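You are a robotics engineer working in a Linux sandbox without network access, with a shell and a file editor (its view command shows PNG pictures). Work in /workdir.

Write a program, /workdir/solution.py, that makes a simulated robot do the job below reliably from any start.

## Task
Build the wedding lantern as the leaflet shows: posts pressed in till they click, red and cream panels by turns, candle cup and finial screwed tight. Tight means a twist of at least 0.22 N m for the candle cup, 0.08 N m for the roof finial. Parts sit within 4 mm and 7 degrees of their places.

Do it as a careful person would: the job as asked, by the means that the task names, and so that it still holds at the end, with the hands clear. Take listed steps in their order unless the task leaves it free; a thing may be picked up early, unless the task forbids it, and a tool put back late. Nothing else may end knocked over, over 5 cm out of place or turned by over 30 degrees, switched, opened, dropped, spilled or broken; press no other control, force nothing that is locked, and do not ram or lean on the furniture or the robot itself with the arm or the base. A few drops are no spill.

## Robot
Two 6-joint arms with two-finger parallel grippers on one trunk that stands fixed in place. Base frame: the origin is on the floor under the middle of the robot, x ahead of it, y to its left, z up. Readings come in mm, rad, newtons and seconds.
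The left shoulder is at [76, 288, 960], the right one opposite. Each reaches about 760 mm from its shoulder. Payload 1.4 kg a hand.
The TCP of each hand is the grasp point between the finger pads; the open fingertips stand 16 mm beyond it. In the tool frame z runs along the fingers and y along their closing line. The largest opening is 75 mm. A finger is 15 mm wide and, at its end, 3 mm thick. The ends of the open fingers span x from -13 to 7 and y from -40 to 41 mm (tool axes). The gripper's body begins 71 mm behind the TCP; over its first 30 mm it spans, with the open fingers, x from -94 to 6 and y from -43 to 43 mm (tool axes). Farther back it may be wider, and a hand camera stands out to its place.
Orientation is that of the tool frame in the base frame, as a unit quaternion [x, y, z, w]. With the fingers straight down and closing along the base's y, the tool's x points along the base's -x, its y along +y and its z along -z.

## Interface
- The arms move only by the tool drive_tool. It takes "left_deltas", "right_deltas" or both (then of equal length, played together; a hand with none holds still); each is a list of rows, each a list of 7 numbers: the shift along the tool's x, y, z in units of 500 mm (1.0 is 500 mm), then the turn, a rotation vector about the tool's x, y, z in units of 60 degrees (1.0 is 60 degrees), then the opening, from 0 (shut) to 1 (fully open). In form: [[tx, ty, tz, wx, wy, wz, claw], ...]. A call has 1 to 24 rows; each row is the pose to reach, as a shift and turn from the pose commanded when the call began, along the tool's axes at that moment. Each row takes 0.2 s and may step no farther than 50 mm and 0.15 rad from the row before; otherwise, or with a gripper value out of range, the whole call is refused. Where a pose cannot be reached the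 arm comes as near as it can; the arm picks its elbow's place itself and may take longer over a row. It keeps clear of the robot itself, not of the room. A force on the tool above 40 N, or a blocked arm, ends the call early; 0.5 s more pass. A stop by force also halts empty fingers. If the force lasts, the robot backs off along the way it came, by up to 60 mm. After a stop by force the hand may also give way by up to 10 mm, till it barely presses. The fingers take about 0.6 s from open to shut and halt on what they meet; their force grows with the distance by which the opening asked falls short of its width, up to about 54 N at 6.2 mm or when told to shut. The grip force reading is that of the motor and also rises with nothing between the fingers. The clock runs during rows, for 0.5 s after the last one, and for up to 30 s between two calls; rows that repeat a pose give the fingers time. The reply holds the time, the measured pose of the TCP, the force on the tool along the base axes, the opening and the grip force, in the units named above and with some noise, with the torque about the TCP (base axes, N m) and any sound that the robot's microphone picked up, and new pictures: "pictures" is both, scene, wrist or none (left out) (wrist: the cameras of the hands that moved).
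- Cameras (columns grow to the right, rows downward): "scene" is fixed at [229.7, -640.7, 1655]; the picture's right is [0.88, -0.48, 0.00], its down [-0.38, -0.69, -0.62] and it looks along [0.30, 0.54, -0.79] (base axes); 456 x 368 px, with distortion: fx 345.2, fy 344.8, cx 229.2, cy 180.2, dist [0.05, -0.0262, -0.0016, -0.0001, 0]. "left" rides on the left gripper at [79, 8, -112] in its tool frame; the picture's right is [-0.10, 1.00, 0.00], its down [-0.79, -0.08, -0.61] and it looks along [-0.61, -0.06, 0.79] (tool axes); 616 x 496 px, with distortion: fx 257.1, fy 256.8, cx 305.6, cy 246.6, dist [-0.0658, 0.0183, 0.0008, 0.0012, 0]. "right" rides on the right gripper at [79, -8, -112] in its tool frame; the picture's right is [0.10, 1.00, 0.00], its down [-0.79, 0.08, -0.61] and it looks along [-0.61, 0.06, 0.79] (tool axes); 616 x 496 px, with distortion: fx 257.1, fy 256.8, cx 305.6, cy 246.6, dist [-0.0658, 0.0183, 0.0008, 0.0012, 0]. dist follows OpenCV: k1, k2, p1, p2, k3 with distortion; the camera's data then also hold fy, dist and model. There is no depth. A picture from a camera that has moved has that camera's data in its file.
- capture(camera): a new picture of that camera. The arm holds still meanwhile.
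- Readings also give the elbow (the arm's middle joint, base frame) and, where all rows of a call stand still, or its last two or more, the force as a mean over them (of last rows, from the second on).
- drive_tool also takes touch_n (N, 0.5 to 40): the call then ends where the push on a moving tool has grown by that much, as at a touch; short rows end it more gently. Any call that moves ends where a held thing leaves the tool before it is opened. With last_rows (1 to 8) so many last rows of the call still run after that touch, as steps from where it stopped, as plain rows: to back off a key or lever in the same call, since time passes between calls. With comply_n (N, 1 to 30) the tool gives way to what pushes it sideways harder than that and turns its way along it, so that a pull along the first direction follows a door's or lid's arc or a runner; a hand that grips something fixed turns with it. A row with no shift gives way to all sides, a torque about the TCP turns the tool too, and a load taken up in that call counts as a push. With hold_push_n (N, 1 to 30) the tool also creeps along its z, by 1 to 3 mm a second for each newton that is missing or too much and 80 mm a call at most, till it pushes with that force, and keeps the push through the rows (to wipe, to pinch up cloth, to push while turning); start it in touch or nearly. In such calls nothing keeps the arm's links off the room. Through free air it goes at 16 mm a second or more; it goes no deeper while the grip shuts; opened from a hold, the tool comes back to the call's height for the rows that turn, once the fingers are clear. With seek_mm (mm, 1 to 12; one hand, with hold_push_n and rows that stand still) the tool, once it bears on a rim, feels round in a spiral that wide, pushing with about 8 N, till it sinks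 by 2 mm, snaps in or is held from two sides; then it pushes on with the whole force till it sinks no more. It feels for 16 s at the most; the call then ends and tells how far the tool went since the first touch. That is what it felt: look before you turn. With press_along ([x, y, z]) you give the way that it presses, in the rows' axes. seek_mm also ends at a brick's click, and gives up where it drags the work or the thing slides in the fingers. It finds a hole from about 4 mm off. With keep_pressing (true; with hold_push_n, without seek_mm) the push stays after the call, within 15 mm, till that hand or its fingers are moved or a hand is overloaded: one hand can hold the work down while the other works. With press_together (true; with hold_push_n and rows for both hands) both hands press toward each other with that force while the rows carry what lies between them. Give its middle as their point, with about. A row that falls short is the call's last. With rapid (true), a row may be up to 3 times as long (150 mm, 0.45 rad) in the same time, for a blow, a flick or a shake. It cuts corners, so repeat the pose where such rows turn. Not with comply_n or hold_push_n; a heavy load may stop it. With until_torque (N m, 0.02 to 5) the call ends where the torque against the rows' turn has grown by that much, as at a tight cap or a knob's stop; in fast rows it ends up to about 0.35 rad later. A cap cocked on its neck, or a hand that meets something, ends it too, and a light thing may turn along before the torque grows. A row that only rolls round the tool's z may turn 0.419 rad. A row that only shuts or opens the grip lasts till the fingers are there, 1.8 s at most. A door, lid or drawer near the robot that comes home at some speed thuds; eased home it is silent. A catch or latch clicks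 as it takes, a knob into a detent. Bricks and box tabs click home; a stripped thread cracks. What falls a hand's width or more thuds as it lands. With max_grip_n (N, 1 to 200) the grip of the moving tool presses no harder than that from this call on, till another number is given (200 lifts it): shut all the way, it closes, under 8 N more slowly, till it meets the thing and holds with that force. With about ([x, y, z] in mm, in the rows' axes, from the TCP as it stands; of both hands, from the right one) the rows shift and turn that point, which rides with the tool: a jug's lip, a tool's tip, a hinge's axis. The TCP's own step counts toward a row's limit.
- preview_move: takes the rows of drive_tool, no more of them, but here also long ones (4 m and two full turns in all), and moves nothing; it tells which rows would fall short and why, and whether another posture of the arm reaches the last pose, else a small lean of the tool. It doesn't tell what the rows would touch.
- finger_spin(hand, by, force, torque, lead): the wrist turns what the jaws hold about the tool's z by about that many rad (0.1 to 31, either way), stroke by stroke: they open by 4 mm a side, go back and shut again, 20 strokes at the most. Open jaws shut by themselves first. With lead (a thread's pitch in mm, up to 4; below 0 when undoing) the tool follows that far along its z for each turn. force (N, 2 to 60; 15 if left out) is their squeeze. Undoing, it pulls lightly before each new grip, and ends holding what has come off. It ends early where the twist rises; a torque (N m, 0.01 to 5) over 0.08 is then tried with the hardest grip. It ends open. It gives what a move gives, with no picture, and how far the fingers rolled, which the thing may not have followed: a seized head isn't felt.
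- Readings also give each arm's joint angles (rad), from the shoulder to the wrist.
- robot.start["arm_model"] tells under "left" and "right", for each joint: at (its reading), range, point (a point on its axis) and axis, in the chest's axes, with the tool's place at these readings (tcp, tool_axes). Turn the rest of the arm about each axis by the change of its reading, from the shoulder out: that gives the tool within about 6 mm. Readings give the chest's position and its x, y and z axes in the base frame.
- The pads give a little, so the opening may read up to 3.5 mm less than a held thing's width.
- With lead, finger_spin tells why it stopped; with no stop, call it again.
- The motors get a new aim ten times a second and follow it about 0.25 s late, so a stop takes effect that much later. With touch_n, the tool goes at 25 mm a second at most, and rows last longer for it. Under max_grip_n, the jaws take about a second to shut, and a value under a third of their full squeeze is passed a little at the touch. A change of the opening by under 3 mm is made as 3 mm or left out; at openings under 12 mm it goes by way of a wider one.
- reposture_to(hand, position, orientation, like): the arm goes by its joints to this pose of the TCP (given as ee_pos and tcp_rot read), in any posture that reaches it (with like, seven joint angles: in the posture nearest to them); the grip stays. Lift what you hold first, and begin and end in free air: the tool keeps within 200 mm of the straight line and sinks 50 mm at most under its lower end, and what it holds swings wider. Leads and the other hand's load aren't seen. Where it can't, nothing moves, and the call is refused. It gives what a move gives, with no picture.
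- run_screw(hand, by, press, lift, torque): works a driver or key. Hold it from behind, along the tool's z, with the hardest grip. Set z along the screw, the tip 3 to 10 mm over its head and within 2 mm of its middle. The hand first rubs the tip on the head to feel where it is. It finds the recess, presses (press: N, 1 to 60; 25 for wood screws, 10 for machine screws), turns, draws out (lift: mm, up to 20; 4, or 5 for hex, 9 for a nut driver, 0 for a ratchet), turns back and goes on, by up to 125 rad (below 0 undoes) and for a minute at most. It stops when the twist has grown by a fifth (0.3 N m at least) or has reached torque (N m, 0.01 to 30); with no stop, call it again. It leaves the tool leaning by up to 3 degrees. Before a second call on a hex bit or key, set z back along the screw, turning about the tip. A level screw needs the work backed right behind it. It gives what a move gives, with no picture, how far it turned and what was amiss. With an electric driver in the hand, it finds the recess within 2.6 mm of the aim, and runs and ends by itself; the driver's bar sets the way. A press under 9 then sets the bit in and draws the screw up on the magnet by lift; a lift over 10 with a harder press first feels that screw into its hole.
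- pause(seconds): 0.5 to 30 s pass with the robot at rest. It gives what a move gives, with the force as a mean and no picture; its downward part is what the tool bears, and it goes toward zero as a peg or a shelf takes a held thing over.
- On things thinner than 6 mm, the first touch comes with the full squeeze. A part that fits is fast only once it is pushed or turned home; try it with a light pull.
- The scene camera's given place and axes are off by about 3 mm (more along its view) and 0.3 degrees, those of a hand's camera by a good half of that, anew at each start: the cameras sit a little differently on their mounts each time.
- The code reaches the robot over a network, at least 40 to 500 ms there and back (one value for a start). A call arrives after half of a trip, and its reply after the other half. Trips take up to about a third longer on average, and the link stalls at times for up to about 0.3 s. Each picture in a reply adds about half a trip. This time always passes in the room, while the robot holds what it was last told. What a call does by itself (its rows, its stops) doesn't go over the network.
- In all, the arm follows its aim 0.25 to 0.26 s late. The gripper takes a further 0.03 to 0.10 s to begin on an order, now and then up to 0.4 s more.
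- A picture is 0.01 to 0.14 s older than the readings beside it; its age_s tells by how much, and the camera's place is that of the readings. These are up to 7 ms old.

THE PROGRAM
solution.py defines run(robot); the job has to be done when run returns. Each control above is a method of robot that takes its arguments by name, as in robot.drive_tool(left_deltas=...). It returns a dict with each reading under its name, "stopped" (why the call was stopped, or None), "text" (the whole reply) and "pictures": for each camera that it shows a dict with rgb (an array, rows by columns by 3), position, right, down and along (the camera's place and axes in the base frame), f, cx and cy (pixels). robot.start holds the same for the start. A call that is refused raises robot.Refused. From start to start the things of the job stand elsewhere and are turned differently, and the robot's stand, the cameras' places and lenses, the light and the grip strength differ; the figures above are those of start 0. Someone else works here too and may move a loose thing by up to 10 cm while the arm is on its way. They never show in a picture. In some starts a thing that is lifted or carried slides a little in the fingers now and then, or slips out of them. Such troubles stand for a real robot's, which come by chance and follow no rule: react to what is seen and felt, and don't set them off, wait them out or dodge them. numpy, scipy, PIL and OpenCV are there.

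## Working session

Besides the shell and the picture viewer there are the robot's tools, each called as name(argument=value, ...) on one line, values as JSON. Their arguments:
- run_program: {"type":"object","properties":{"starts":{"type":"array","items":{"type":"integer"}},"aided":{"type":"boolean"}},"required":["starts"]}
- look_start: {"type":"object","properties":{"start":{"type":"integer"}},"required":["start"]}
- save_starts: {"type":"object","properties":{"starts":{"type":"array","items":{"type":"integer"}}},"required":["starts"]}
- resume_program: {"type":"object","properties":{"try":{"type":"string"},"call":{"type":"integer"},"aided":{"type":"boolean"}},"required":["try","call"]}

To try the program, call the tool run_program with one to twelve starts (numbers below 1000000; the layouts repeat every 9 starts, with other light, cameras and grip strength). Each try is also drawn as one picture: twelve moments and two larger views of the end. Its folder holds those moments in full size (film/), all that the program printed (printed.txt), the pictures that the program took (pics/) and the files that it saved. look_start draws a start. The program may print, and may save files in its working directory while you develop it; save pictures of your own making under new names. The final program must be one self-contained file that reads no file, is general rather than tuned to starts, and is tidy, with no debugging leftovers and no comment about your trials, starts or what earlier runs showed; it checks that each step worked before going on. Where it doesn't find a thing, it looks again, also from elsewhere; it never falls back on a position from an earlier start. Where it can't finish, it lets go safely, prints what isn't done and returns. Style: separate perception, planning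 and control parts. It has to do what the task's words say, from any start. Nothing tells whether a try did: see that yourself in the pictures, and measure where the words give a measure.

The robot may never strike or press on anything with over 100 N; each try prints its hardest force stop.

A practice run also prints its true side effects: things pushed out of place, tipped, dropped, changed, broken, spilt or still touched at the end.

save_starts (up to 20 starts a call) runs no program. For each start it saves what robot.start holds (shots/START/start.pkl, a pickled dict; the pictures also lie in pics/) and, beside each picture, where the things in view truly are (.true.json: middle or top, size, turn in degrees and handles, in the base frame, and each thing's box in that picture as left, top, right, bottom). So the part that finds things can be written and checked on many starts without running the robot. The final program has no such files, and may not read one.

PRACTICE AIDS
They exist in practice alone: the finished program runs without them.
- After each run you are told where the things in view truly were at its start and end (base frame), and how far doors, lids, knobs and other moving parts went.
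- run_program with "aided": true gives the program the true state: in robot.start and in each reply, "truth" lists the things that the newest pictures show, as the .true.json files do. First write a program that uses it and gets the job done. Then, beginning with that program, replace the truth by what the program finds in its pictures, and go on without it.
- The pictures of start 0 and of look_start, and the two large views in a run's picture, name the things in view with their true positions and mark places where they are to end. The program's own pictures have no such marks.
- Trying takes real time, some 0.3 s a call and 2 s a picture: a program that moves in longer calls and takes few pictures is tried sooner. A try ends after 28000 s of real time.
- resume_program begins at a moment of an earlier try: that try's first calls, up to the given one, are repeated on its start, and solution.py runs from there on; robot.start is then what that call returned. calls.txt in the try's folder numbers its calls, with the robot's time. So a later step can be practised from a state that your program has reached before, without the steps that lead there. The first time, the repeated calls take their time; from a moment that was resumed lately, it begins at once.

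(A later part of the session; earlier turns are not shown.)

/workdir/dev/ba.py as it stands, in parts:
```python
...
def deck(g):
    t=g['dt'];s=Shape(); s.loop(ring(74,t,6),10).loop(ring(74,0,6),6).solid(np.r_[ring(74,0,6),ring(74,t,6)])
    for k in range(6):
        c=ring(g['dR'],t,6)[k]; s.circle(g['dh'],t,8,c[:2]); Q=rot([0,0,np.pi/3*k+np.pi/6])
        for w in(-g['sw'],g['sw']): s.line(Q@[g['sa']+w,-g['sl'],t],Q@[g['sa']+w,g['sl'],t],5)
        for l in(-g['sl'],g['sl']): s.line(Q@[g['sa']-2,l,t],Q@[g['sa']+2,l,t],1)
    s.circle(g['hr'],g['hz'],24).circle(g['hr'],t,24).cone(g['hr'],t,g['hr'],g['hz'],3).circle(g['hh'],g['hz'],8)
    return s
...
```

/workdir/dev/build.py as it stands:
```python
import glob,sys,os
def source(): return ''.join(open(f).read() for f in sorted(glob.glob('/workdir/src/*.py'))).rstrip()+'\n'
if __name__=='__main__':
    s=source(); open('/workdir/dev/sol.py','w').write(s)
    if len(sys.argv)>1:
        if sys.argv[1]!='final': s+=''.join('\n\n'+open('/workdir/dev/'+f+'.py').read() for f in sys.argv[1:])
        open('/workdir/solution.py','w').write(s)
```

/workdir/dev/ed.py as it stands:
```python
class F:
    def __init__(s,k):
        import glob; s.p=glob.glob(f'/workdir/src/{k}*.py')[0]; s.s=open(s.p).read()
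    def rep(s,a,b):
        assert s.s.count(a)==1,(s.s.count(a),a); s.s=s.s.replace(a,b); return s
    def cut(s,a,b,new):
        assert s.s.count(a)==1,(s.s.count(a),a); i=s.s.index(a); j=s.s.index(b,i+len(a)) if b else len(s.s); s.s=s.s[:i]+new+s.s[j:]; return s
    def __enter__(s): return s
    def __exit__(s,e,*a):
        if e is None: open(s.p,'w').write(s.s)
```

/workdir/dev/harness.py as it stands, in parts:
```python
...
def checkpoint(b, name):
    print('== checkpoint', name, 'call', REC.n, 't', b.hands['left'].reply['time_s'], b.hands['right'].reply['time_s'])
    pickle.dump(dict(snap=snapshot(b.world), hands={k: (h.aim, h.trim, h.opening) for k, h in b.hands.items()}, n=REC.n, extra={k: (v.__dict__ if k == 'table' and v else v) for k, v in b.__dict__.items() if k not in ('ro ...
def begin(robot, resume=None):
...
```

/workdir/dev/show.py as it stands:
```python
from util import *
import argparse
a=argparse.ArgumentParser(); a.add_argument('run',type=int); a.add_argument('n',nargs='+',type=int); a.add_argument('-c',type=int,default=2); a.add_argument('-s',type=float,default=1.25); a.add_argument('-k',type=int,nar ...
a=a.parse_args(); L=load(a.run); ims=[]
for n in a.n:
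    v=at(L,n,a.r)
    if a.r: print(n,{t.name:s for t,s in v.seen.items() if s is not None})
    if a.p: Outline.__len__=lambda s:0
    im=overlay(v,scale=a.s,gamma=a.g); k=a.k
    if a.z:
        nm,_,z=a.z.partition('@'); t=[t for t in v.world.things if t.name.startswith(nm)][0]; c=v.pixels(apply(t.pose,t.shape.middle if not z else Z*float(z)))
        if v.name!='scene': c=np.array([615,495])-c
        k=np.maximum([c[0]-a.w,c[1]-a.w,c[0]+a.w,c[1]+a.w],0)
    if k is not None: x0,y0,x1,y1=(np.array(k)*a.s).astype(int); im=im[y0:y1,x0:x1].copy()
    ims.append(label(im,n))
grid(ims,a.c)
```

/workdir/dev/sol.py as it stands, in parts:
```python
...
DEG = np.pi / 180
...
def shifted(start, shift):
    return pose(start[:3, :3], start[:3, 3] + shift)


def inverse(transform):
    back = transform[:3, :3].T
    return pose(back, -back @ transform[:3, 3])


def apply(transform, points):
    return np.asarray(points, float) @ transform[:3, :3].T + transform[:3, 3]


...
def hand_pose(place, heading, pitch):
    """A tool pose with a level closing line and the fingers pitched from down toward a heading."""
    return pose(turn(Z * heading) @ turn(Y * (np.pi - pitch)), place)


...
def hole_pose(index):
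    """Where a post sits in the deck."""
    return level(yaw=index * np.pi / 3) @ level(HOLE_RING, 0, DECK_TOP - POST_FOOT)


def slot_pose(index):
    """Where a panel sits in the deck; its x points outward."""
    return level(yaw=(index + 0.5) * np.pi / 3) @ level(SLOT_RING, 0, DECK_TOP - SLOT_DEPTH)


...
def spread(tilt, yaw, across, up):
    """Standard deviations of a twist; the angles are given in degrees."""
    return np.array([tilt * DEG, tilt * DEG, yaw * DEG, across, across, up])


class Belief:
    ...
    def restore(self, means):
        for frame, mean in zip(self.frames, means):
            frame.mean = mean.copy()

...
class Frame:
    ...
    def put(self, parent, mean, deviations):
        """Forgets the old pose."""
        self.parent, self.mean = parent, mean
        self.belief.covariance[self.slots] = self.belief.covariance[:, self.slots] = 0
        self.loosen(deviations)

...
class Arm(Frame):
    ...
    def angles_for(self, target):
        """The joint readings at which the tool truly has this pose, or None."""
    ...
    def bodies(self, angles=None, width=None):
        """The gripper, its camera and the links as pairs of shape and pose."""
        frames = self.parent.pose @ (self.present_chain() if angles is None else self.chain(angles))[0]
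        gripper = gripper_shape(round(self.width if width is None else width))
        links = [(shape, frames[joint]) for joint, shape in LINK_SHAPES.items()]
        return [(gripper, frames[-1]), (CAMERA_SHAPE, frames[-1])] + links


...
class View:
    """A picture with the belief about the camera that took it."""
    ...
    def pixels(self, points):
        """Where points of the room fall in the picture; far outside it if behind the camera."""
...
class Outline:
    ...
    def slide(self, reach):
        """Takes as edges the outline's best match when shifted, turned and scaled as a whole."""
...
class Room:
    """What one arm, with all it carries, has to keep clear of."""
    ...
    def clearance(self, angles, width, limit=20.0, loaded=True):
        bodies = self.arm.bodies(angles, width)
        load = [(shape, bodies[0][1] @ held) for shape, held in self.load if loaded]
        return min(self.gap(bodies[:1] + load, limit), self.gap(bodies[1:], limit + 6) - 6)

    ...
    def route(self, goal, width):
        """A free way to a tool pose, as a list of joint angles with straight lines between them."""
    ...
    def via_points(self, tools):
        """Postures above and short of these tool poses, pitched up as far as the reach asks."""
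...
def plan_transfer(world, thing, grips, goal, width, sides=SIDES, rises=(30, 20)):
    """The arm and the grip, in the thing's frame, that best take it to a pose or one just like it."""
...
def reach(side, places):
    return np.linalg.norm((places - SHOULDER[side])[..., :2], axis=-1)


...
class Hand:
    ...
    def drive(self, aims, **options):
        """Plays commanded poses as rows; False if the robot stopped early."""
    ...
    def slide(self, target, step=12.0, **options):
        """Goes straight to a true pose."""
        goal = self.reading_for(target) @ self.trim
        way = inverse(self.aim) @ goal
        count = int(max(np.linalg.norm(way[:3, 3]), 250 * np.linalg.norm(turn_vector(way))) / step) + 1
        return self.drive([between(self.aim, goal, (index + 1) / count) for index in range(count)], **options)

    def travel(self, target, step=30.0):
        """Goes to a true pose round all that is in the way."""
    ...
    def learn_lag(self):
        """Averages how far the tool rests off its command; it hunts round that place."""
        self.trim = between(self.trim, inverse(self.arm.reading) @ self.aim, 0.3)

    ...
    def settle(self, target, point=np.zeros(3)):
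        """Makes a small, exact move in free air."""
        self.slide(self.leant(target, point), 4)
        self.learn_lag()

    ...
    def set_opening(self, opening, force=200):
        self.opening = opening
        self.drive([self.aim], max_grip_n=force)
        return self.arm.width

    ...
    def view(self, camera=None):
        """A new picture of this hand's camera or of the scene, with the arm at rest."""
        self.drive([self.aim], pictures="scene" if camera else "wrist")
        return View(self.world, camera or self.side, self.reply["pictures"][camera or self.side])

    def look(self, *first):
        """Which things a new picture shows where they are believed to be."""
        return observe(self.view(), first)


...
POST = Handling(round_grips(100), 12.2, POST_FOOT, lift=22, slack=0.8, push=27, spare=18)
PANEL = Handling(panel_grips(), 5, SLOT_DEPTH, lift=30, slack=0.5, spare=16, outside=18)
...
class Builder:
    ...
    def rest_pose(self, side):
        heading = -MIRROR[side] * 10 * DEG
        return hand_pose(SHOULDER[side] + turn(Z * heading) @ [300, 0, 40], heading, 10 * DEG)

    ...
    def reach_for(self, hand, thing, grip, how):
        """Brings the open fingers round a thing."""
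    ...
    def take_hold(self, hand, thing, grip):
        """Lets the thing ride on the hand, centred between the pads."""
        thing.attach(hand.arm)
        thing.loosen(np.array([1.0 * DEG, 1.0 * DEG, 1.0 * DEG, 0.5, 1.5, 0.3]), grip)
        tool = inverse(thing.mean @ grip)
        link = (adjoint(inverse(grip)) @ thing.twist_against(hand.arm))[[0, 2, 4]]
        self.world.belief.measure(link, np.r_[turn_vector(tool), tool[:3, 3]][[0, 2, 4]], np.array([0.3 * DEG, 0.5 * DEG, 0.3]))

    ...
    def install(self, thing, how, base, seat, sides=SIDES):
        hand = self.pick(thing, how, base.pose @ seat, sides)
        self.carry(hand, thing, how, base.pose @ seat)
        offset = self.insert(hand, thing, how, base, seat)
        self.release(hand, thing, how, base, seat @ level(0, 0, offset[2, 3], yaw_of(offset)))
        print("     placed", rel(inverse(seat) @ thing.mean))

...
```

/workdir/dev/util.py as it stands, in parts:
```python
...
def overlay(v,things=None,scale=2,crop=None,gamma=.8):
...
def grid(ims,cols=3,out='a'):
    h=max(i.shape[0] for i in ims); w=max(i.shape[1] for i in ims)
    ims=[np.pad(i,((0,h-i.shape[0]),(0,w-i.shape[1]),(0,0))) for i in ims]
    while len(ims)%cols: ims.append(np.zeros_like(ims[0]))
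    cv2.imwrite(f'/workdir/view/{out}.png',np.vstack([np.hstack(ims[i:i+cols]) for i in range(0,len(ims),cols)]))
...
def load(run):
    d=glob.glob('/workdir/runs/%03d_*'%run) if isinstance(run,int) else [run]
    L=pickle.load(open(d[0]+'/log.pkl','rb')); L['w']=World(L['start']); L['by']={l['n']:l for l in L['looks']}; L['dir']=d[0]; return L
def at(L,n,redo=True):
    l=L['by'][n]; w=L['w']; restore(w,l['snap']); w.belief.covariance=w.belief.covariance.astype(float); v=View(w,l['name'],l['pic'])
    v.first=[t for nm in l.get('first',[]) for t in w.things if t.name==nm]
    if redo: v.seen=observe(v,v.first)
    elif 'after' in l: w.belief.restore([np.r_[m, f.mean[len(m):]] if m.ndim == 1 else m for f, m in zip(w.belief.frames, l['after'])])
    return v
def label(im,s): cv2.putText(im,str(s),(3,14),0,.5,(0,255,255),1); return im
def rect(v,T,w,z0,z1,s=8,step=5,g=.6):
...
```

```bash
cd /workdir/dev && cat > t3b.py <<'E'
from ed import F
with F('f') as f:
    f.cut('    def travel(self, target','        self.trim, aims = ','''    def travel(self, target, step=30.0, opening=None):
        """Goes to a true pose round all that is in the way; the fingers change their opening in free air."""
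        room = Room(self.world, self.side)
        if opening is not None and abs(opening - self.opening) > 3:
            widths = np.linspace(self.opening, opening, 4)
            if any(room.clearance(self.arm.angles, width) < 6 for width in widths):
                for angles in room.via_points([self.arm.pose]):
                    if all(room.clearance(angles, width) > 10 for width in widths):
                        self.follow(room.route(angles, self.arm.width), step)
                        break
            self.set_opening(opening)
        self.follow(room.route(self.arm.angles_for(target), self.arm.width), step)
        self.learn_lag()

    def follow(self, way, step):
        """Plays a list of joint angles, easing in and out of each leg."""
''')
    f.rep('''        self.drive(aims)
        self.learn_lag()
''','''        self.drive(aims)
''')
with F('e') as f:
    f.rep('ends = [self.arm.angles, self.arm.angles_for(goal)]','ends = [self.arm.angles, goal]')
    f.rep('A free way to a tool pose, as a list of joint angles with straight lines between them','A free way to a posture, as a list of joint angles with straight lines between them')
    f.rep('self.via_points([self.arm.pose, goal])','self.via_points([self.arm.pose, self.arm.bodies(goal)[0][1]])')
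with F('g') as f:
    f.rep('''        hand.opening = how.opening
        hand.travel(shifted(thing.pose @ grip, Z * 30))''','''        hand.travel(shifted(thing.pose @ grip, Z * 30), opening=how.opening)''')
E
python3 t3b.py; cat > x.py <<'E'
def tr(h, *names): return [(t['name'], t['centre'], t['yaw']) for t in h.reply.get('truth', []) if any(n in t['name'] for n in names)]
def script(robot):
    b = begin(robot, (15, 'near')); w = b.world; h = b.hands['right']
    order = sorted(range(6), key=lambda i: -reach('right', (w.deck.pose @ hole_pose(i))[:3, 3]))
    for k in range(2):
        print('POST'); b.install(w.posts[k], POST, w.deck, hole_pose(order[k]), ['right']); print(h.pressed['text'].split('right_ee_pos')[1]); print(tr(h, 'post'))
        checkpoint(b, 'post%d' % k)
E
python3 build.py harness x
```

```text
(no output)
```

resume_program(try="015_start0", call=348, aided=true)

```text
start 0: the program ran to its end; ended at 547 s after 51 calls; force stops 1, the hardest at 42 N; side effects: none; picture: runs/016_start0/film.png
truly, at the start (base frame, mm): lantern deck middle [533.0, 154.0, 756.0], turned -98.0 degrees; battery candle middle [460.0, -56.0, 768.0], turned -119.0 degrees; wedding panel middle [477.0, -225.0, 803.0], turned -90.0 degrees; blossom panel middle [476.0, -387.0, 803.0], turned -90.0 degrees; wedding panel middle [477.0, -279.0, 803.0], turned -90.0 degrees; blossom panel middle [476.0, -441.0, 803.0], turned -90.0 degrees; wedding panel middle [476.0, -333.0, 803.0], turned -90.0 degrees; blossom panel middle [475.0, -495.0, 803.0], turned -90.0 degrees; lantern crown middle [661.0, 361.0, 748.0], turned -98.0 degrees; lantern roof middle [696.0, 180.0, 772.0], turned -96.0 degrees; candle cup middle [493.0, 36.0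, 754.0], turned -108.0 degrees; lantern post middle [548.0, -226.0, 818.0], turned -90.0 degrees; lantern post middle [548.0, -280.0, 818.0], turned -90.0 degrees; lantern post middle [547.0, -334.0, 818.0], turned -90.0 degrees; lantern post middle [547.0, -388.0, 818.0], turned -90.0 degrees; lantern post middle [547.0, -442.0, 818.0], turned -90.0 degrees
truly, at the end (base frame, mm): lantern deck middle [504.0, -76.0, 786.0], turned -95.0 degrees; battery candle middle [505.0, -76.0, 846.0], turned -120.0 degrees; wedding panel middle [477.0, -225.0, 803.0], turned -90.0 degrees; blossom panel middle [476.0, -387.0, 803.0], turned -90.0 degrees; wedding panel middle [477.0, -279.0, 803.0], turned -90.0 degrees; blossom panel middle [476.0, -441.0, 803.0], turned -90.0 degrees; wedding panel middle [476.0, -333.0, 803.0], turned -90.0 degrees; blossom panel middle [475.0, -495.0, 803.0], turned -90.0 degrees; lantern crown middle [661.0, 361.0, 748.0], turned -98.0 degrees; lantern roof middle [696.0, 180.0, 772.0], turned -96.0 degrees; candle cup middle [504.0, -76.0, 817.0], turned -111.0 degrees; lantern post middle [635.0, -11.0, 747.0], turned -62.0 degrees; lantern post middle [570.0, 58.0, 747.0], turned -35.0 degrees; lantern post middle [547.0, -334.0, 818.0], turned -90.0 degrees; lantern post middle [547.0, -388.0, 818.0], turned -90.0 degrees; lantern post middle [547.0, -442.0, 818.0], turned -90.0 degrees
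0.2  0.3] seen 6 missed ['post 1'] 0.3s
     miss 1.76 [-1.5 2.0 -2.8 | 0.2 0.6 -139.7] slack -0.20
  look #391 right deck True n107 a0.97 d[-0.3 -0.5 -0.3] post 2 True n48 a0.94 d[-0.1 -0.1  0.2] seen 6 missed ['post 1'] 0.3s
     miss 0.34 [0.1 -0.2 1.2 | 0.4 -0.1 -139.7] slack -0.22
  look #393 right deck True n107 a0.93 d[-0.5 -0.3 -3.2] post 2 True n49 a0.84 d[-0.4 -0.3  0.5] seen 6 missed ['post 1'] 0.3s
     offset [-0.2 0.3 13.8 | 0.8 -1.2 -139.7] [-1.9 -1.1 17.1]
   #394 drive_tool stopped in row 7 (right hand): the force on the tool passed its limit at 42 N (the readings are from after the stop); the commanded pose is now the measured one ['stops so far: 1, the hardest at 42 N', 'stopped in row 7 (right hand): the force on the tool passed its limit at 42 N (the readings are from after the stop); the commanded pose is now the measured one']
   #395 drive_tool None ['stops so far: 1, the hardest at 42 N']
   #396 drive_tool None ['stops so far: 1, the hardest at 42 N']
  look #396 right deck True n100 a0.91 d[-2.7 -0.7 -5.2] post 2 True n50 a0.88 d[0.7 0.6 0.8] seen 6 missed ['post 1'] 0.3s
     offset [7.0 -9.0 14.1 | 1.9 -4.0 -139.7] [-2.7 -1.7 22.7]
   #397 drive_tool None ['stops so far: 1, the hardest at 42 N']
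   #398 drive_tool None ['stops so far: 1, the hardest at 42 N']
   #399 drive_tool None ['stops so far: 1, the hardest at 42 N']
  look #399 right deck True n176 a0.97 d[-1.8  0.3 -0.4] post 2 False n61 a0.30 d[-2.   0.4 -0.5] seen 4 missed ['post 2', 'post 1'] 0.3s
     placed [0.0 0.0 14.1 | -0.0 -0.0 -139.7]
: [510.4, -8.1, 900.1]
right_tcp_rot: [-0.298, 0.916, 0.086, 0.256]
right_wrist_force: [-6.0, -3.7, 10.4]
right_moment: [-0.07, 0.08, -0.02]
right_width: 12.0
right_grasp_force: 53.7
right_joint angles: [0.569, 0.744, 0.0, 1.171, 0.682, 1.536, -0.051]
right_elbow: [227.0, -192.9, 1154.0]
right joints allow a turn about the tool's z of: [2.094, -1.92]
chest position: [-0.1, -0.1, 959.9]
chest axes: [[1.0, 0.0, 0.0002], [0.0, 1.0, 0.0], [-0.0002, 0.0, 1.0]]
stops so far: 1, the hardest at 42 N
stopped in row 7 (right hand): the force on the tool passed its limit at 42 N (the readings are from after the stop); the commanded pose is now the measured one
[('lantern post', [635.0, -11.0, 747.0], -62.0), ('lantern post', [570.0, 58.0, 747.0], -35.0), ('lantern post', [547.0, -334.0, 818.0], -90.0), ('lantern post', [547.0, -388.0, 818.0], -90.0), ('lantern post', [547.0, -442.0, 818.0], -90.0)]
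== checkpoint post1 call 399 t 0.0 547.3
```

```bash
cd /workdir && cut -c1-220 runs/016_start0/printed.txt
```

```text
POST
  look #352 right post 1 True n59 a0.83 d[-0.7 -2.   0.5] seen 8 missed ['candle'] 0.3s
  look #354 right post 1 True n59 a0.86 d[ 0.3  0.3 -0.2] seen 7 missed ['candle'] 0.3s
  look #359 right deck True n65 a0.98 d[-3.1  2.8 -0.1] post 1 True n49 a0.90 d[ 0.3 -0.2  1.2] seen 6 missed [] 0.3s
     miss 5.07 [1.5 -3.6 10.1 | 0.2 -0.7 -100.0] slack -0.28
  look #361 right deck True n72 a1.00 d[-0.3  0.1  0.2] post 1 True n39 a0.97 d[-0.4 -0.3  0.2] seen 6 missed [] 0.3s
     miss 1.27 [-2.1 -0.7 -0.4 | -0.2 0.3 -99.8] slack -0.20
  look #363 right deck True n70 a1.00 d[0.1 0.1 0.1] post 1 True n39 a0.97 d[-0.6 -0.4  0.2] seen 6 missed [] 0.3s
     miss 1.17 [-1.5 -0.5 -0.6 | -0.1 0.3 -99.7] slack -0.20
  look #365 right deck True n68 a0.99 d[-0.4  0.3 -0.2] post 1 True n39 a1.00 d[-0.6 -0.3  0.2] seen 6 missed [] 0.2s
     miss 0.89 [-0.7 -0.5 -0.1 | -0.1 0.2 -99.7] slack -0.24
  look #367 right deck True n69 a1.00 d[ 0.5 -0.1  0.6] post 1 True n37 a0.97 d[-0.4 -0.2  0.1] seen 6 missed [] 0.3s
     miss 1.15 [-1.2 -0.2 -2.1 | -0.0 0.2 -99.7] slack -0.18
  look #369 right deck True n63 a0.98 d[-0.3 -0.6 -0.2] post 1 True n40 a1.00 d[-0.3 -0.2  0.1] seen 6 missed [] 0.2s
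     miss 0.60 [1.0 -0.1 1.2 | 0.3 -0.0 -99.7] slack -0.22
  look #371 right deck True n61 a1.00 d[-0.5 -0.2 -2.8] post 1 True n38 a1.00 d[-4.9 -2.4  0.4] seen 6 missed [] 0.3s
     offset [-0.5 -0.1 13.7 | -0.7 0.8 -99.7] [-2.1  0.2 13.9]
  look #374 right deck True n55 a1.00 d[-1.4  0.7 -2.3] post 1 True n41 a0.98 d[-8.6 -4.1  0.7] seen 6 missed [] 0.3s
     offset [3.1 0.0 13.6 | -1.5 1.6 -99.7] [-4.9 -2.8  9.6]
   #375 drive_tool None ['heard: thud']
  look #377 right deck True n53 a1.00 d[-0.2 -0.   0.4] post 1 False n54 a0.33 d[-0.2  0.   0.3] seen 4 missed ['post 1'] 0.3s
     placed [0.0 0.0 13.6 | -0.0 -0.0 -99.7]
: [548.5, -47.5, 882.5]
right_tcp_rot: [-0.217, 0.937, 0.066, 0.268]
right_wrist_force: [-3.1, -0.1, 39.2]
right_mean force: [-2.9, -1.82, 38.72]
right_moment: [-0.12, -0.01, -0.04]
right_width: 11.8
right_grasp_force: 53.9
right_joint angles: [0.476, 0.803, 0.0, 1.141, 0.639, 1.574, 0.021]
right_elbow: [246.9, -204.0, 1143.1]
right joints allow a turn about the tool's z of: [2.094, -2.094]
chest position: [-0.6, -0.1, 959.8]
chest axes: [[1.0, 0.0, 0.0008], [0.0, 1.0, -0.0001], [-0.0008, 0.0001, 1.0]]
[('lantern post', [635.0, -11.0, 747.0], -62.0), ('lantern post', [548.0, -280.0, 818.0], -90.0), ('lantern post', [547.0, -334.0, 818.0], -90.0), ('lantern post', [547.0, -388.0, 818.0], -90.0), ('lantern post', [547.0,
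== checkpoint post0 call 377 t 0.0 512.6
POST
  look #379 right post 2 True n50 a0.88 d[ 0.  -2.6  0.6] seen 12 missed ['post 1'] 0.4s
  look #381 right post 2 True n48 a0.96 d[-0.5  0.  -0.7] seen 8 missed ['post 1'] 0.3s
  look #387 right deck True n106 a0.95 d[-4.1  2.7  0.1] post 2 True n47 a0.91 d[-1.8 -2.1  0.7] seen 6 missed ['post 1'] 0.3s
     miss 6.09 [-5.3 -2.3 8.9 | -1.5 1.2 -140.0] slack -0.33
  look #389 right deck True n112 a0.94 d[-0.1  0.7  0.5] post 2 True n47 a0.89 d[-0.2 -0.2  0.3] seen 6 missed ['post 1'] 0.3s
     miss 1.76 [-1.5 2.0 -2.8 | 0.2 0.6 -139.7] slack -0.20
  look #391 right deck True n107 a0.97 d[-0.3 -0.5 -0.3] post 2 True n48 a0.94 d[-0.1 -0.1  0.2] seen 6 missed ['post 1'] 0.3s
     miss 0.34 [0.1 -0.2 1.2 | 0.4 -0.1 -139.7] slack -0.22
  look #393 right deck True n107 a0.93 d[-0.5 -0.3 -3.2] post 2 True n49 a0.84 d[-0.4 -0.3  0.5] seen 6 missed ['post 1'] 0.3s
     offset [-0.2 0.3 13.8 | 0.8 -1.2 -139.7] [-1.9 -1.1 17.1]
   #394 drive_tool stopped in row 7 (right hand): the force on the tool passed its limit at 42 N (the readings are from after the stop); the commanded pose is now the measured one ['stops so far: 1, the hardest at 42 N',
   #395 drive_tool None ['stops so far: 1, the hardest at 42 N']
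   #396 drive_tool None ['stops so far: 1, the hardest at 42 N']
  look #396 right deck True n100 a0.91 d[-2.7 -0.7 -5.2] post 2 True n50 a0.88 d[0.7 0.6 0.8] seen 6 missed ['post 1'] 0.3s
     offset [7.0 -9.0 14.1 | 1.9 -4.0 -139.7] [-2.7 -1.7 22.7]
   #397 drive_tool None ['stops so far: 1, the hardest at 42 N']
   #398 drive_tool None ['stops so far: 1, the hardest at 42 N']
   #399 drive_tool None ['stops so far: 1, the hardest at 42 N']
  look #399 right deck True n176 a0.97 d[-1.8  0.3 -0.4] post 2 False n61 a0.30 d[-2.   0.4 -0.5] seen 4 missed ['post 2', 'post 1'] 0.3s
     placed [0.0 0.0 14.1 | -0.0 -0.0 -139.7]
: [510.4, -8.1, 900.1]
right_tcp_rot: [-0.298, 0.916, 0.086, 0.256]
right_wrist_force: [-6.0, -3.7, 10.4]
right_moment: [-0.07, 0.08, -0.02]
right_width: 12.0
right_grasp_force: 53.7
right_joint angles: [0.569, 0.744, 0.0, 1.171, 0.682, 1.536, -0.051]
right_elbow: [227.0, -192.9, 1154.0]
right joints allow a turn about the tool's z of: [2.094, -1.92]
chest position: [-0.1, -0.1, 959.9]
chest axes: [[1.0, 0.0, 0.0002], [0.0, 1.0, 0.0], [-0.0002, 0.0, 1.0]]
stops so far: 1, the hardest at 42 N
stopped in row 7 (right hand): the force on the tool passed its limit at 42 N (the readings are from after the stop); the commanded pose is now the measured one
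[('lantern post', [635.0, -11.0, 747.0], -62.0), ('lantern post', [570.0, 58.0, 747.0], -35.0), ('lantern post', [547.0, -334.0, 818.0], -90.0), ('lantern post', [547.0, -388.0, 818.0], -90.0), ('lantern post', [547.0, -
== checkpoint post1 call 399 t 0.0 547.3
```

```bash
cd /workdir/dev && python3 show.py 16 359 369 371 387 391 393 -c 3 -s 5 -z deck@18 -w 1 >/dev/null; cat > t2.py <<'E'
from util import *
L=load(16); ims=[]
for n,k in ((359,0),(369,0),(371,0),(387,1),(391,1),(393,1)):
    v=at(L,n,False); w=v.world; c=np.array([615,495])-v.pixels(apply(w.posts[k].pose,Z*5)); s=6
    im=overlay(v,scale=s,gamma=.6); x0,y0=((c-42)*s).astype(int); ims.append(label(im[y0:y0+84*s,x0:x0+84*s].copy(),n))
grid(ims,3)
E
python3 t2.py
```

```text
(no output)
```

View /workdir/view/a.png

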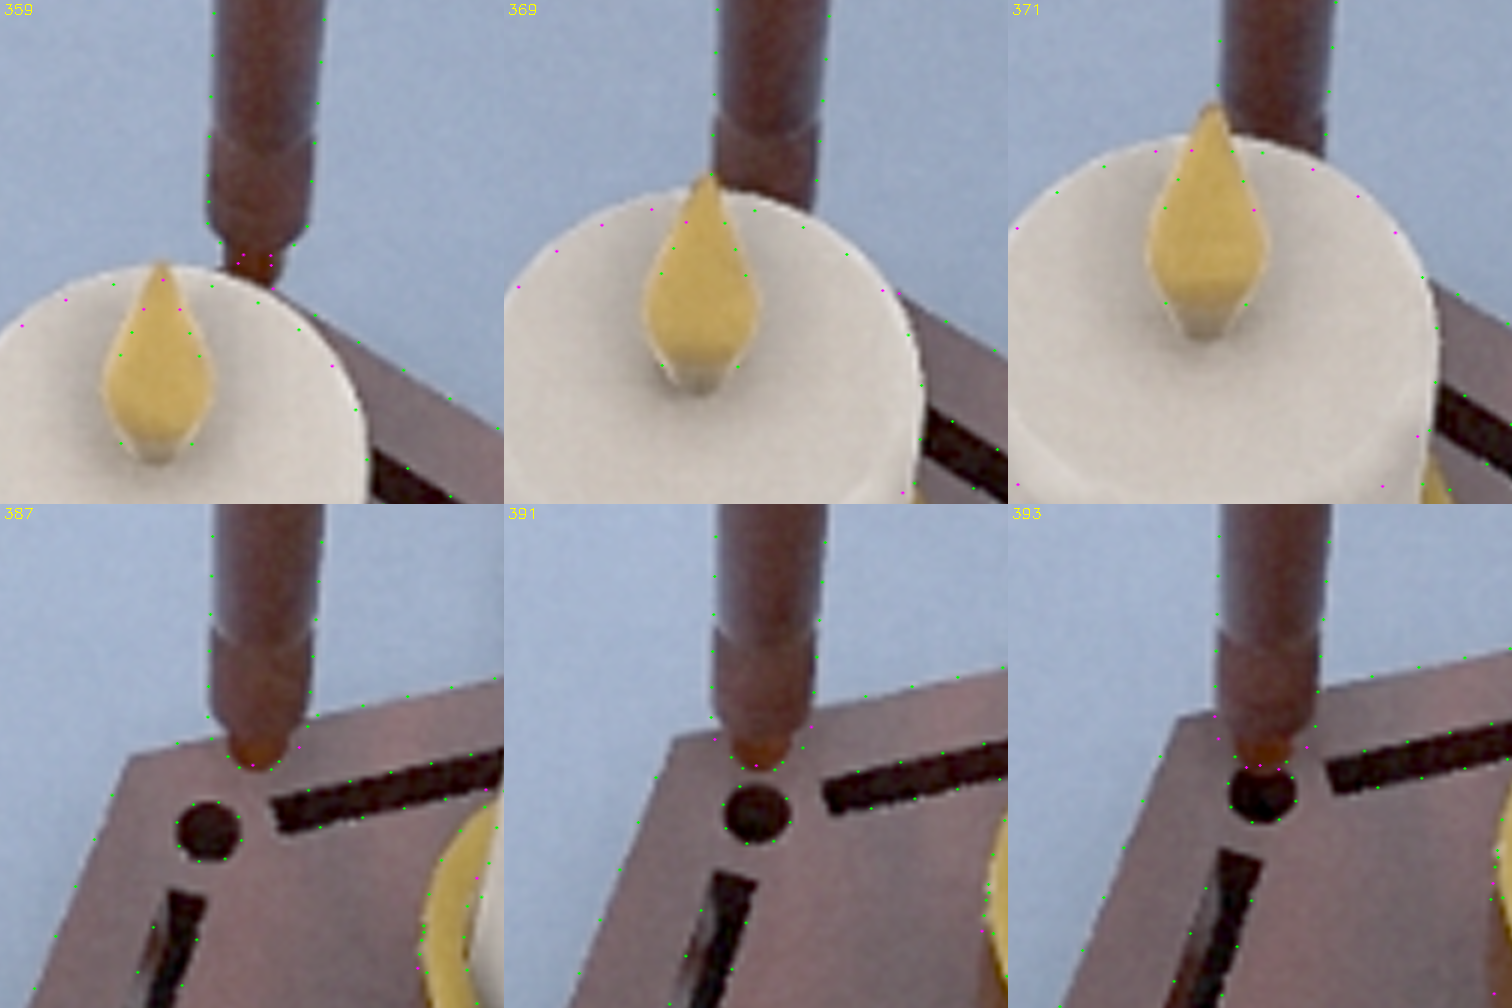

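```bash
cd /workdir/dev && cat > t2.py <<'E'
from util import *
L=load(16); ims=[]
for n,k in ((354,0),(359,0),(381,1),(387,1)):
    l=L['by'][n]; w=L['w']; restore(w,l['snap']); v=View(w,l['name'],l['pic'])
    ims.append(rect(v,w.posts[k].pose,16,-12,135,s=7,step=5,g=.55)); print(apply(inverse(w.posts[k].pose),v.camera.place))
v=at(L,399,False); im=(255*(v.rgb[::-1,::-1,::-1]/255)**.7).astype(np.uint8); im=cv2.resize(im[100:400,:400],None,fx=2.5,fy=2.5,interpolation=cv2.INTER_CUBIC)
a=np.hstack(ims); im=np.pad(im,((0,a.shape[0]-im.shape[0]),(0,0),(0,0))); cv2.imwrite('/workdir/view/a.png',np.hstack([a,im]))
E
python3 t2.py
```

```text
[  29.13 -129.23  168.53]
[  29.46 -129.38  164.59]
[   5.72 -125.77  179.11]
[   6.47 -125.21  175.83]
```

View /workdir/view/a.png

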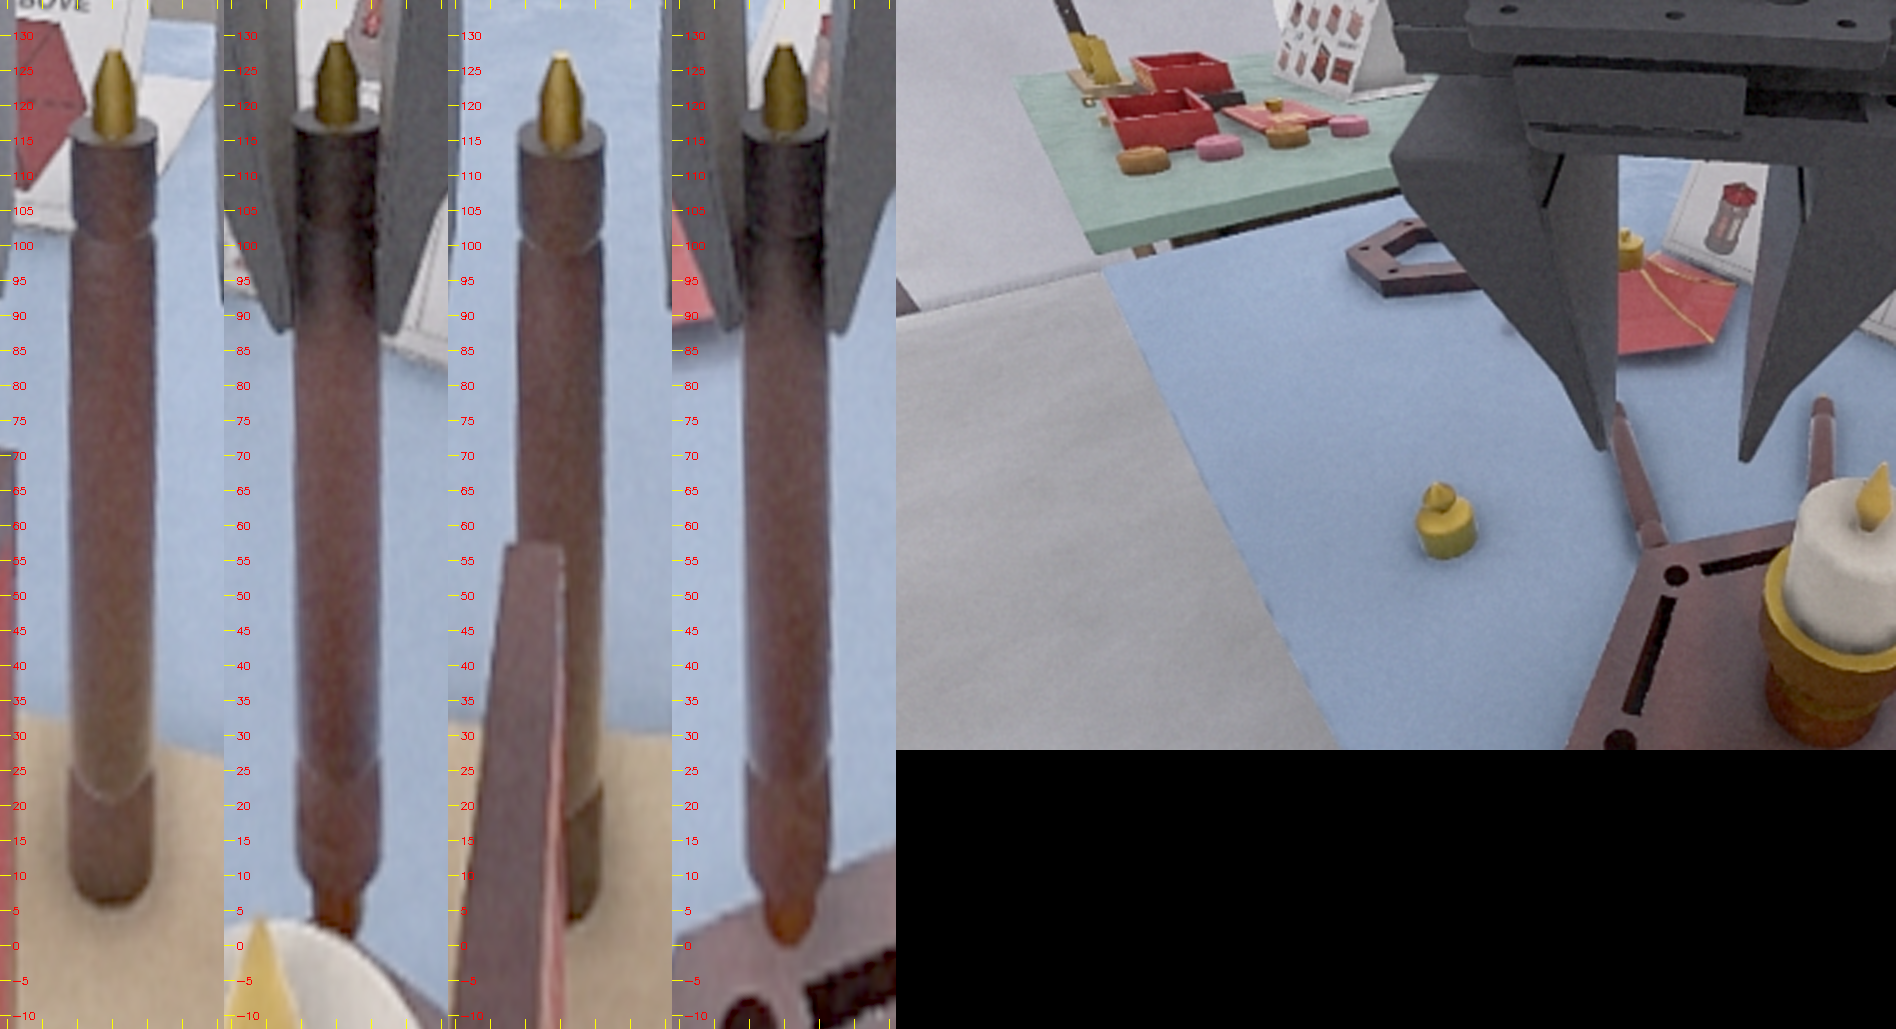

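```bash
cd /workdir/dev && cat > x.py <<'E'
def tr(h, *names): return [(t['name'], t['centre'], t['yaw']) for t in h.reply.get('truth', []) if any(n in t['name'] for n in names)]
def script(robot):
    b = begin(robot, (16, 'post1')); w = b.world; h = b.hands['right']; l = b.hands['left']
    for p in w.posts[:2]: p.found = False
    h.travel(b.rest_pose('right'), opening=30); h.view('scene')
    l.travel(hand_pose((590, 60, 790), -30 * DEG, 25 * DEG), opening=75); l.look()
    l.travel(hand_pose((560, 90, 775), -60 * DEG, 20 * DEG)); l.look()
    l.travel(b.rest_pose('left'))
    for thing, how in ((w.posts[2], POST), (w.panels[0], PANEL)):
        cost, side, grip = plan_transfer(w, thing, how.grips, w.deck.pose @ (hole_pose(0) if how is POST else slot_pose(0)), how.opening, ['right'])
        b.reach_for(h, thing, grip, how); h.look(thing); h.set_opening(0); h.look(thing); start = h.arm.pose; mean = thing.mean
        b.take_hold(h, thing, grip); h.view()
        h.slide(shifted(h.arm.pose, Z * how.lift), 6); h.view()
        h.slide(shifted(h.arm.pose, Z * 20), 6); h.view(); up = h.arm.pose
        h.travel(shifted(h.arm.pose, [60 if how is POST else -75, 0, 0])); h.view()
        h.travel(up); h.look(); h.settle(shifted(start, Z * 20)); h.slide(start, 3); thing.put(w.rack, mean, spread(.5, .5, .5, .5)); h.set_opening(how.opening); h.slide(shifted(h.arm.pose, Z * 35), 8); h.look(thing)
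E
python3 build.py harness x
```

```text
(no output)
```

resume_program(try="016_start0", call=399, aided=true)

```text
start 0: the program ran to its end; ended at 625 s after 53 calls; force stops 1, the hardest at 42 N; side effects: lant panel is still touched; picture: runs/017_start0/film.png
truly, at the start (base frame, mm): lantern deck middle [533.0, 154.0, 756.0], turned -98.0 degrees; battery candle middle [460.0, -56.0, 768.0], turned -119.0 degrees; wedding panel middle [477.0, -225.0, 803.0], turned -90.0 degrees; blossom panel middle [476.0, -387.0, 803.0], turned -90.0 degrees; wedding panel middle [477.0, -279.0, 803.0], turned -90.0 degrees; blossom panel middle [476.0, -441.0, 803.0], turned -90.0 degrees; wedding panel middle [476.0, -333.0, 803.0], turned -90.0 degrees; blossom panel middle [475.0, -495.0, 803.0], turned -90.0 degrees; lantern crown middle [661.0, 361.0, 748.0], turned -98.0 degrees; lantern roof middle [696.0, 180.0, 772.0], turned -96.0 degrees; candle cup middle [493.0, 36.0, 754.0], turned -108.0 degrees; lantern post middle [548.0, -226.0, 818.0], turned -90.0 degrees; lantern post middle [548.0, -280.0, 818.0], turned -90.0 degrees; lantern post middle [547.0, -334.0, 818.0], turned -90.0 degrees; lantern post middle [547.0, -388.0, 818.0], turned -90.0 degrees; lantern post middle [547.0, -442.0, 818.0], turned -90.0 degrees
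truly, at the end (base frame, mm): lantern deck middle [504.0, -76.0, 786.0], turned -95.0 degrees; battery candle middle [505.0, -76.0, 846.0], turned -120.0 degrees; wedding panel middle [489.0, -228.0, 824.0], turned -88.0 degrees; blossom panel middle [476.0, -387.0, 803.0], turned -90.0 degrees; wedding panel middle [477.0, -279.0, 803.0], turned -90.0 degrees; blossom panel middle [476.0, -441.0, 803.0], turned -90.0 degrees; wedding panel middle [476.0, -333.0, 803.0], turned -90.0 degrees; blossom panel middle [475.0, -495.0, 803.0], turned -90.0 degrees; lantern crown middle [661.0, 361.0, 748.0], turned -98.0 degrees; lantern roof middle [696.0, 180.0, 772.0], turned -96.0 degrees; candle cup middle [504.0, -76.0, 817.0], turned -111.0 degrees; lantern post middle [635.0, -11.0, 747.0], turned -62.0 degrees; lantern post middle [570.0, 58.0, 747.0], turned -35.0 degrees; lantern post middle [619.0, -330.0, 758.0], turned -82.0 degrees; lantern post middle [547.0, -388.0, 818.0], turned -90.0 degrees; lantern post middle [547.0, -442.0, 818.0], turned -90.0 degrees
2 N']
   #426 drive_tool None ['stops so far: 1, the hardest at 42 N']
   #427 drive_tool None ['stops so far: 1, the hardest at 42 N']
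   #428 drive_tool None ['stops so far: 1, the hardest at 42 N']
   #429 drive_tool None ['stops so far: 1, the hardest at 42 N']
  look #429 right post 3 False n50 a0.08 d[ 2.3 -6.4 -2.2] seen 2 missed ['post 3', 'deck', 'red panel 3', 'cream panel 1', 'red panel 2', 'post 4', 'post 5', 'red panel 1', 'post 6'] 0.3s
   #430 drive_tool None ['stops so far: 1, the hardest at 42 N']
   #431 drive_tool None ['stops so far: 1, the hardest at 42 N']
   #432 drive_tool None ['stops so far: 1, the hardest at 42 N']
  look #432 right red panel 1 True n40 a0.90 d[1.8 3.  2.2] seen 9 missed ['candle', 'cream panel 1', 'post 3'] 0.3s
   #433 drive_tool None ['stops so far: 1, the hardest at 42 N']
   #434 drive_tool None ['stops so far: 1, the hardest at 42 N']
  look #434 right red panel 1 True n42 a0.48 d[-0.1 -1.3 -0.2] seen 10 missed ['post 3'] 0.3s
   #435 drive_tool None ['stops so far: 1, the hardest at 42 N']
   #436 drive_tool None ['stops so far: 1, the hardest at 42 N']
  look #436 right red panel 1 True n42 a0.60 d[-0.  -0.4  0.1] seen 10 missed ['post 3'] 0.3s
   #437 drive_tool None ['stops so far: 1, the hardest at 42 N']
   #438 drive_tool None ['stops so far: 1, the hardest at 42 N']
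  look #438 right red panel 1 True n26 a0.92 d[-0.2 -1.2 -0.1] seen 10 missed ['post 3'] 0.3s
   #439 drive_tool None ['stops so far: 1, the hardest at 42 N']
   #440 drive_tool None ['stops so far: 1, the hardest at 42 N']
   #441 drive_tool None ['stops so far: 1, the hardest at 42 N']
   #442 drive_tool None ['stops so far: 1, the hardest at 42 N']
   #443 drive_tool None ['stops so far: 1, the hardest at 42 N']
   #444 drive_tool None ['stops so far: 1, the hardest at 42 N']
   #445 drive_tool None ['stops so far: 1, the hardest at 42 N']
   #446 drive_tool None ['stops so far: 1, the hardest at 42 N']
   #447 drive_tool None ['stops so far: 1, the hardest at 42 N']
  look #447 right seen 12 missed ['post 3'] 0.3s
   #448 drive_tool None ['stops so far: 1, the hardest at 42 N']
   #449 drive_tool None ['stops so far: 1, the hardest at 42 N']
   #450 drive_tool None ['stops so far: 1, the hardest at 42 N']
   #451 drive_tool None ['stops so far: 1, the hardest at 42 N']
   #452 drive_tool None ['stops so far: 1, the hardest at 42 N']
  look #452 right red panel 1 True n42 a0.43 d[ 0.1 -3.3  0.6] seen 11 missed ['rack', 'post 3'] 0.4s
```

```bash
cd /workdir && cut -c1-220 runs/017_start0/printed.txt | grep -v "stops so far"; cd dev; python3 -c "
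from util import *
L=load(17); print([(l['n'],l['name']) for l in L['looks']])"
```

```text
  look #404 left seen 3 missed [] 0.2s
  look #406 left seen 3 missed [] 0.2s
  look #409 right post 3 True n48 a0.92 d[ 0.3 -3.1  0.4] seen 11 missed [] 0.3s
  look #411 right post 3 True n46 a0.98 d[ 0.1 -0.4 -0.2] seen 9 missed [] 0.3s
  look #413 right post 3 True n45 a0.96 d[ 0.  -0.4 -0. ] seen 9 missed [] 0.3s
  look #415 right post 3 True n29 a0.90 d[ 0.1 -1.3 -0. ] seen 9 missed [] 0.3s
  look #424 right seen 11 missed [] 0.3s
  look #429 right post 3 False n50 a0.08 d[ 2.3 -6.4 -2.2] seen 2 missed ['post 3', 'deck', 'red panel 3', 'cream panel 1', 'red panel 2', 'post 4', 'post 5', 'red panel 1', 'post 6'] 0.3s
  look #432 right red panel 1 True n40 a0.90 d[1.8 3.  2.2] seen 9 missed ['candle', 'cream panel 1', 'post 3'] 0.3s
  look #434 right red panel 1 True n42 a0.48 d[-0.1 -1.3 -0.2] seen 10 missed ['post 3'] 0.3s
  look #436 right red panel 1 True n42 a0.60 d[-0.  -0.4  0.1] seen 10 missed ['post 3'] 0.3s
  look #438 right red panel 1 True n26 a0.92 d[-0.2 -1.2 -0.1] seen 10 missed ['post 3'] 0.3s
  look #447 right seen 12 missed ['post 3'] 0.3s
  look #452 right red panel 1 True n42 a0.43 d[ 0.1 -3.3  0.6] seen 11 missed ['rack', 'post 3'] 0.4s
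[(401, 'scene'), (404, 'left'), (406, 'left'), (409, 'right'), (411, 'right'), (413, 'right'), (415, 'right'), (416, 'right'), (418, 'right'), (420, 'right'), (422, 'right'), (424, 'right'), (429, 'right'), (432, 'right'), (434, 'right'), (436, 'right'), (438, 'right'), (439, 'right'), (441, 'right'), (443, 'right'), (445, 'right'), (447, 'right'), (452, 'right')]
```

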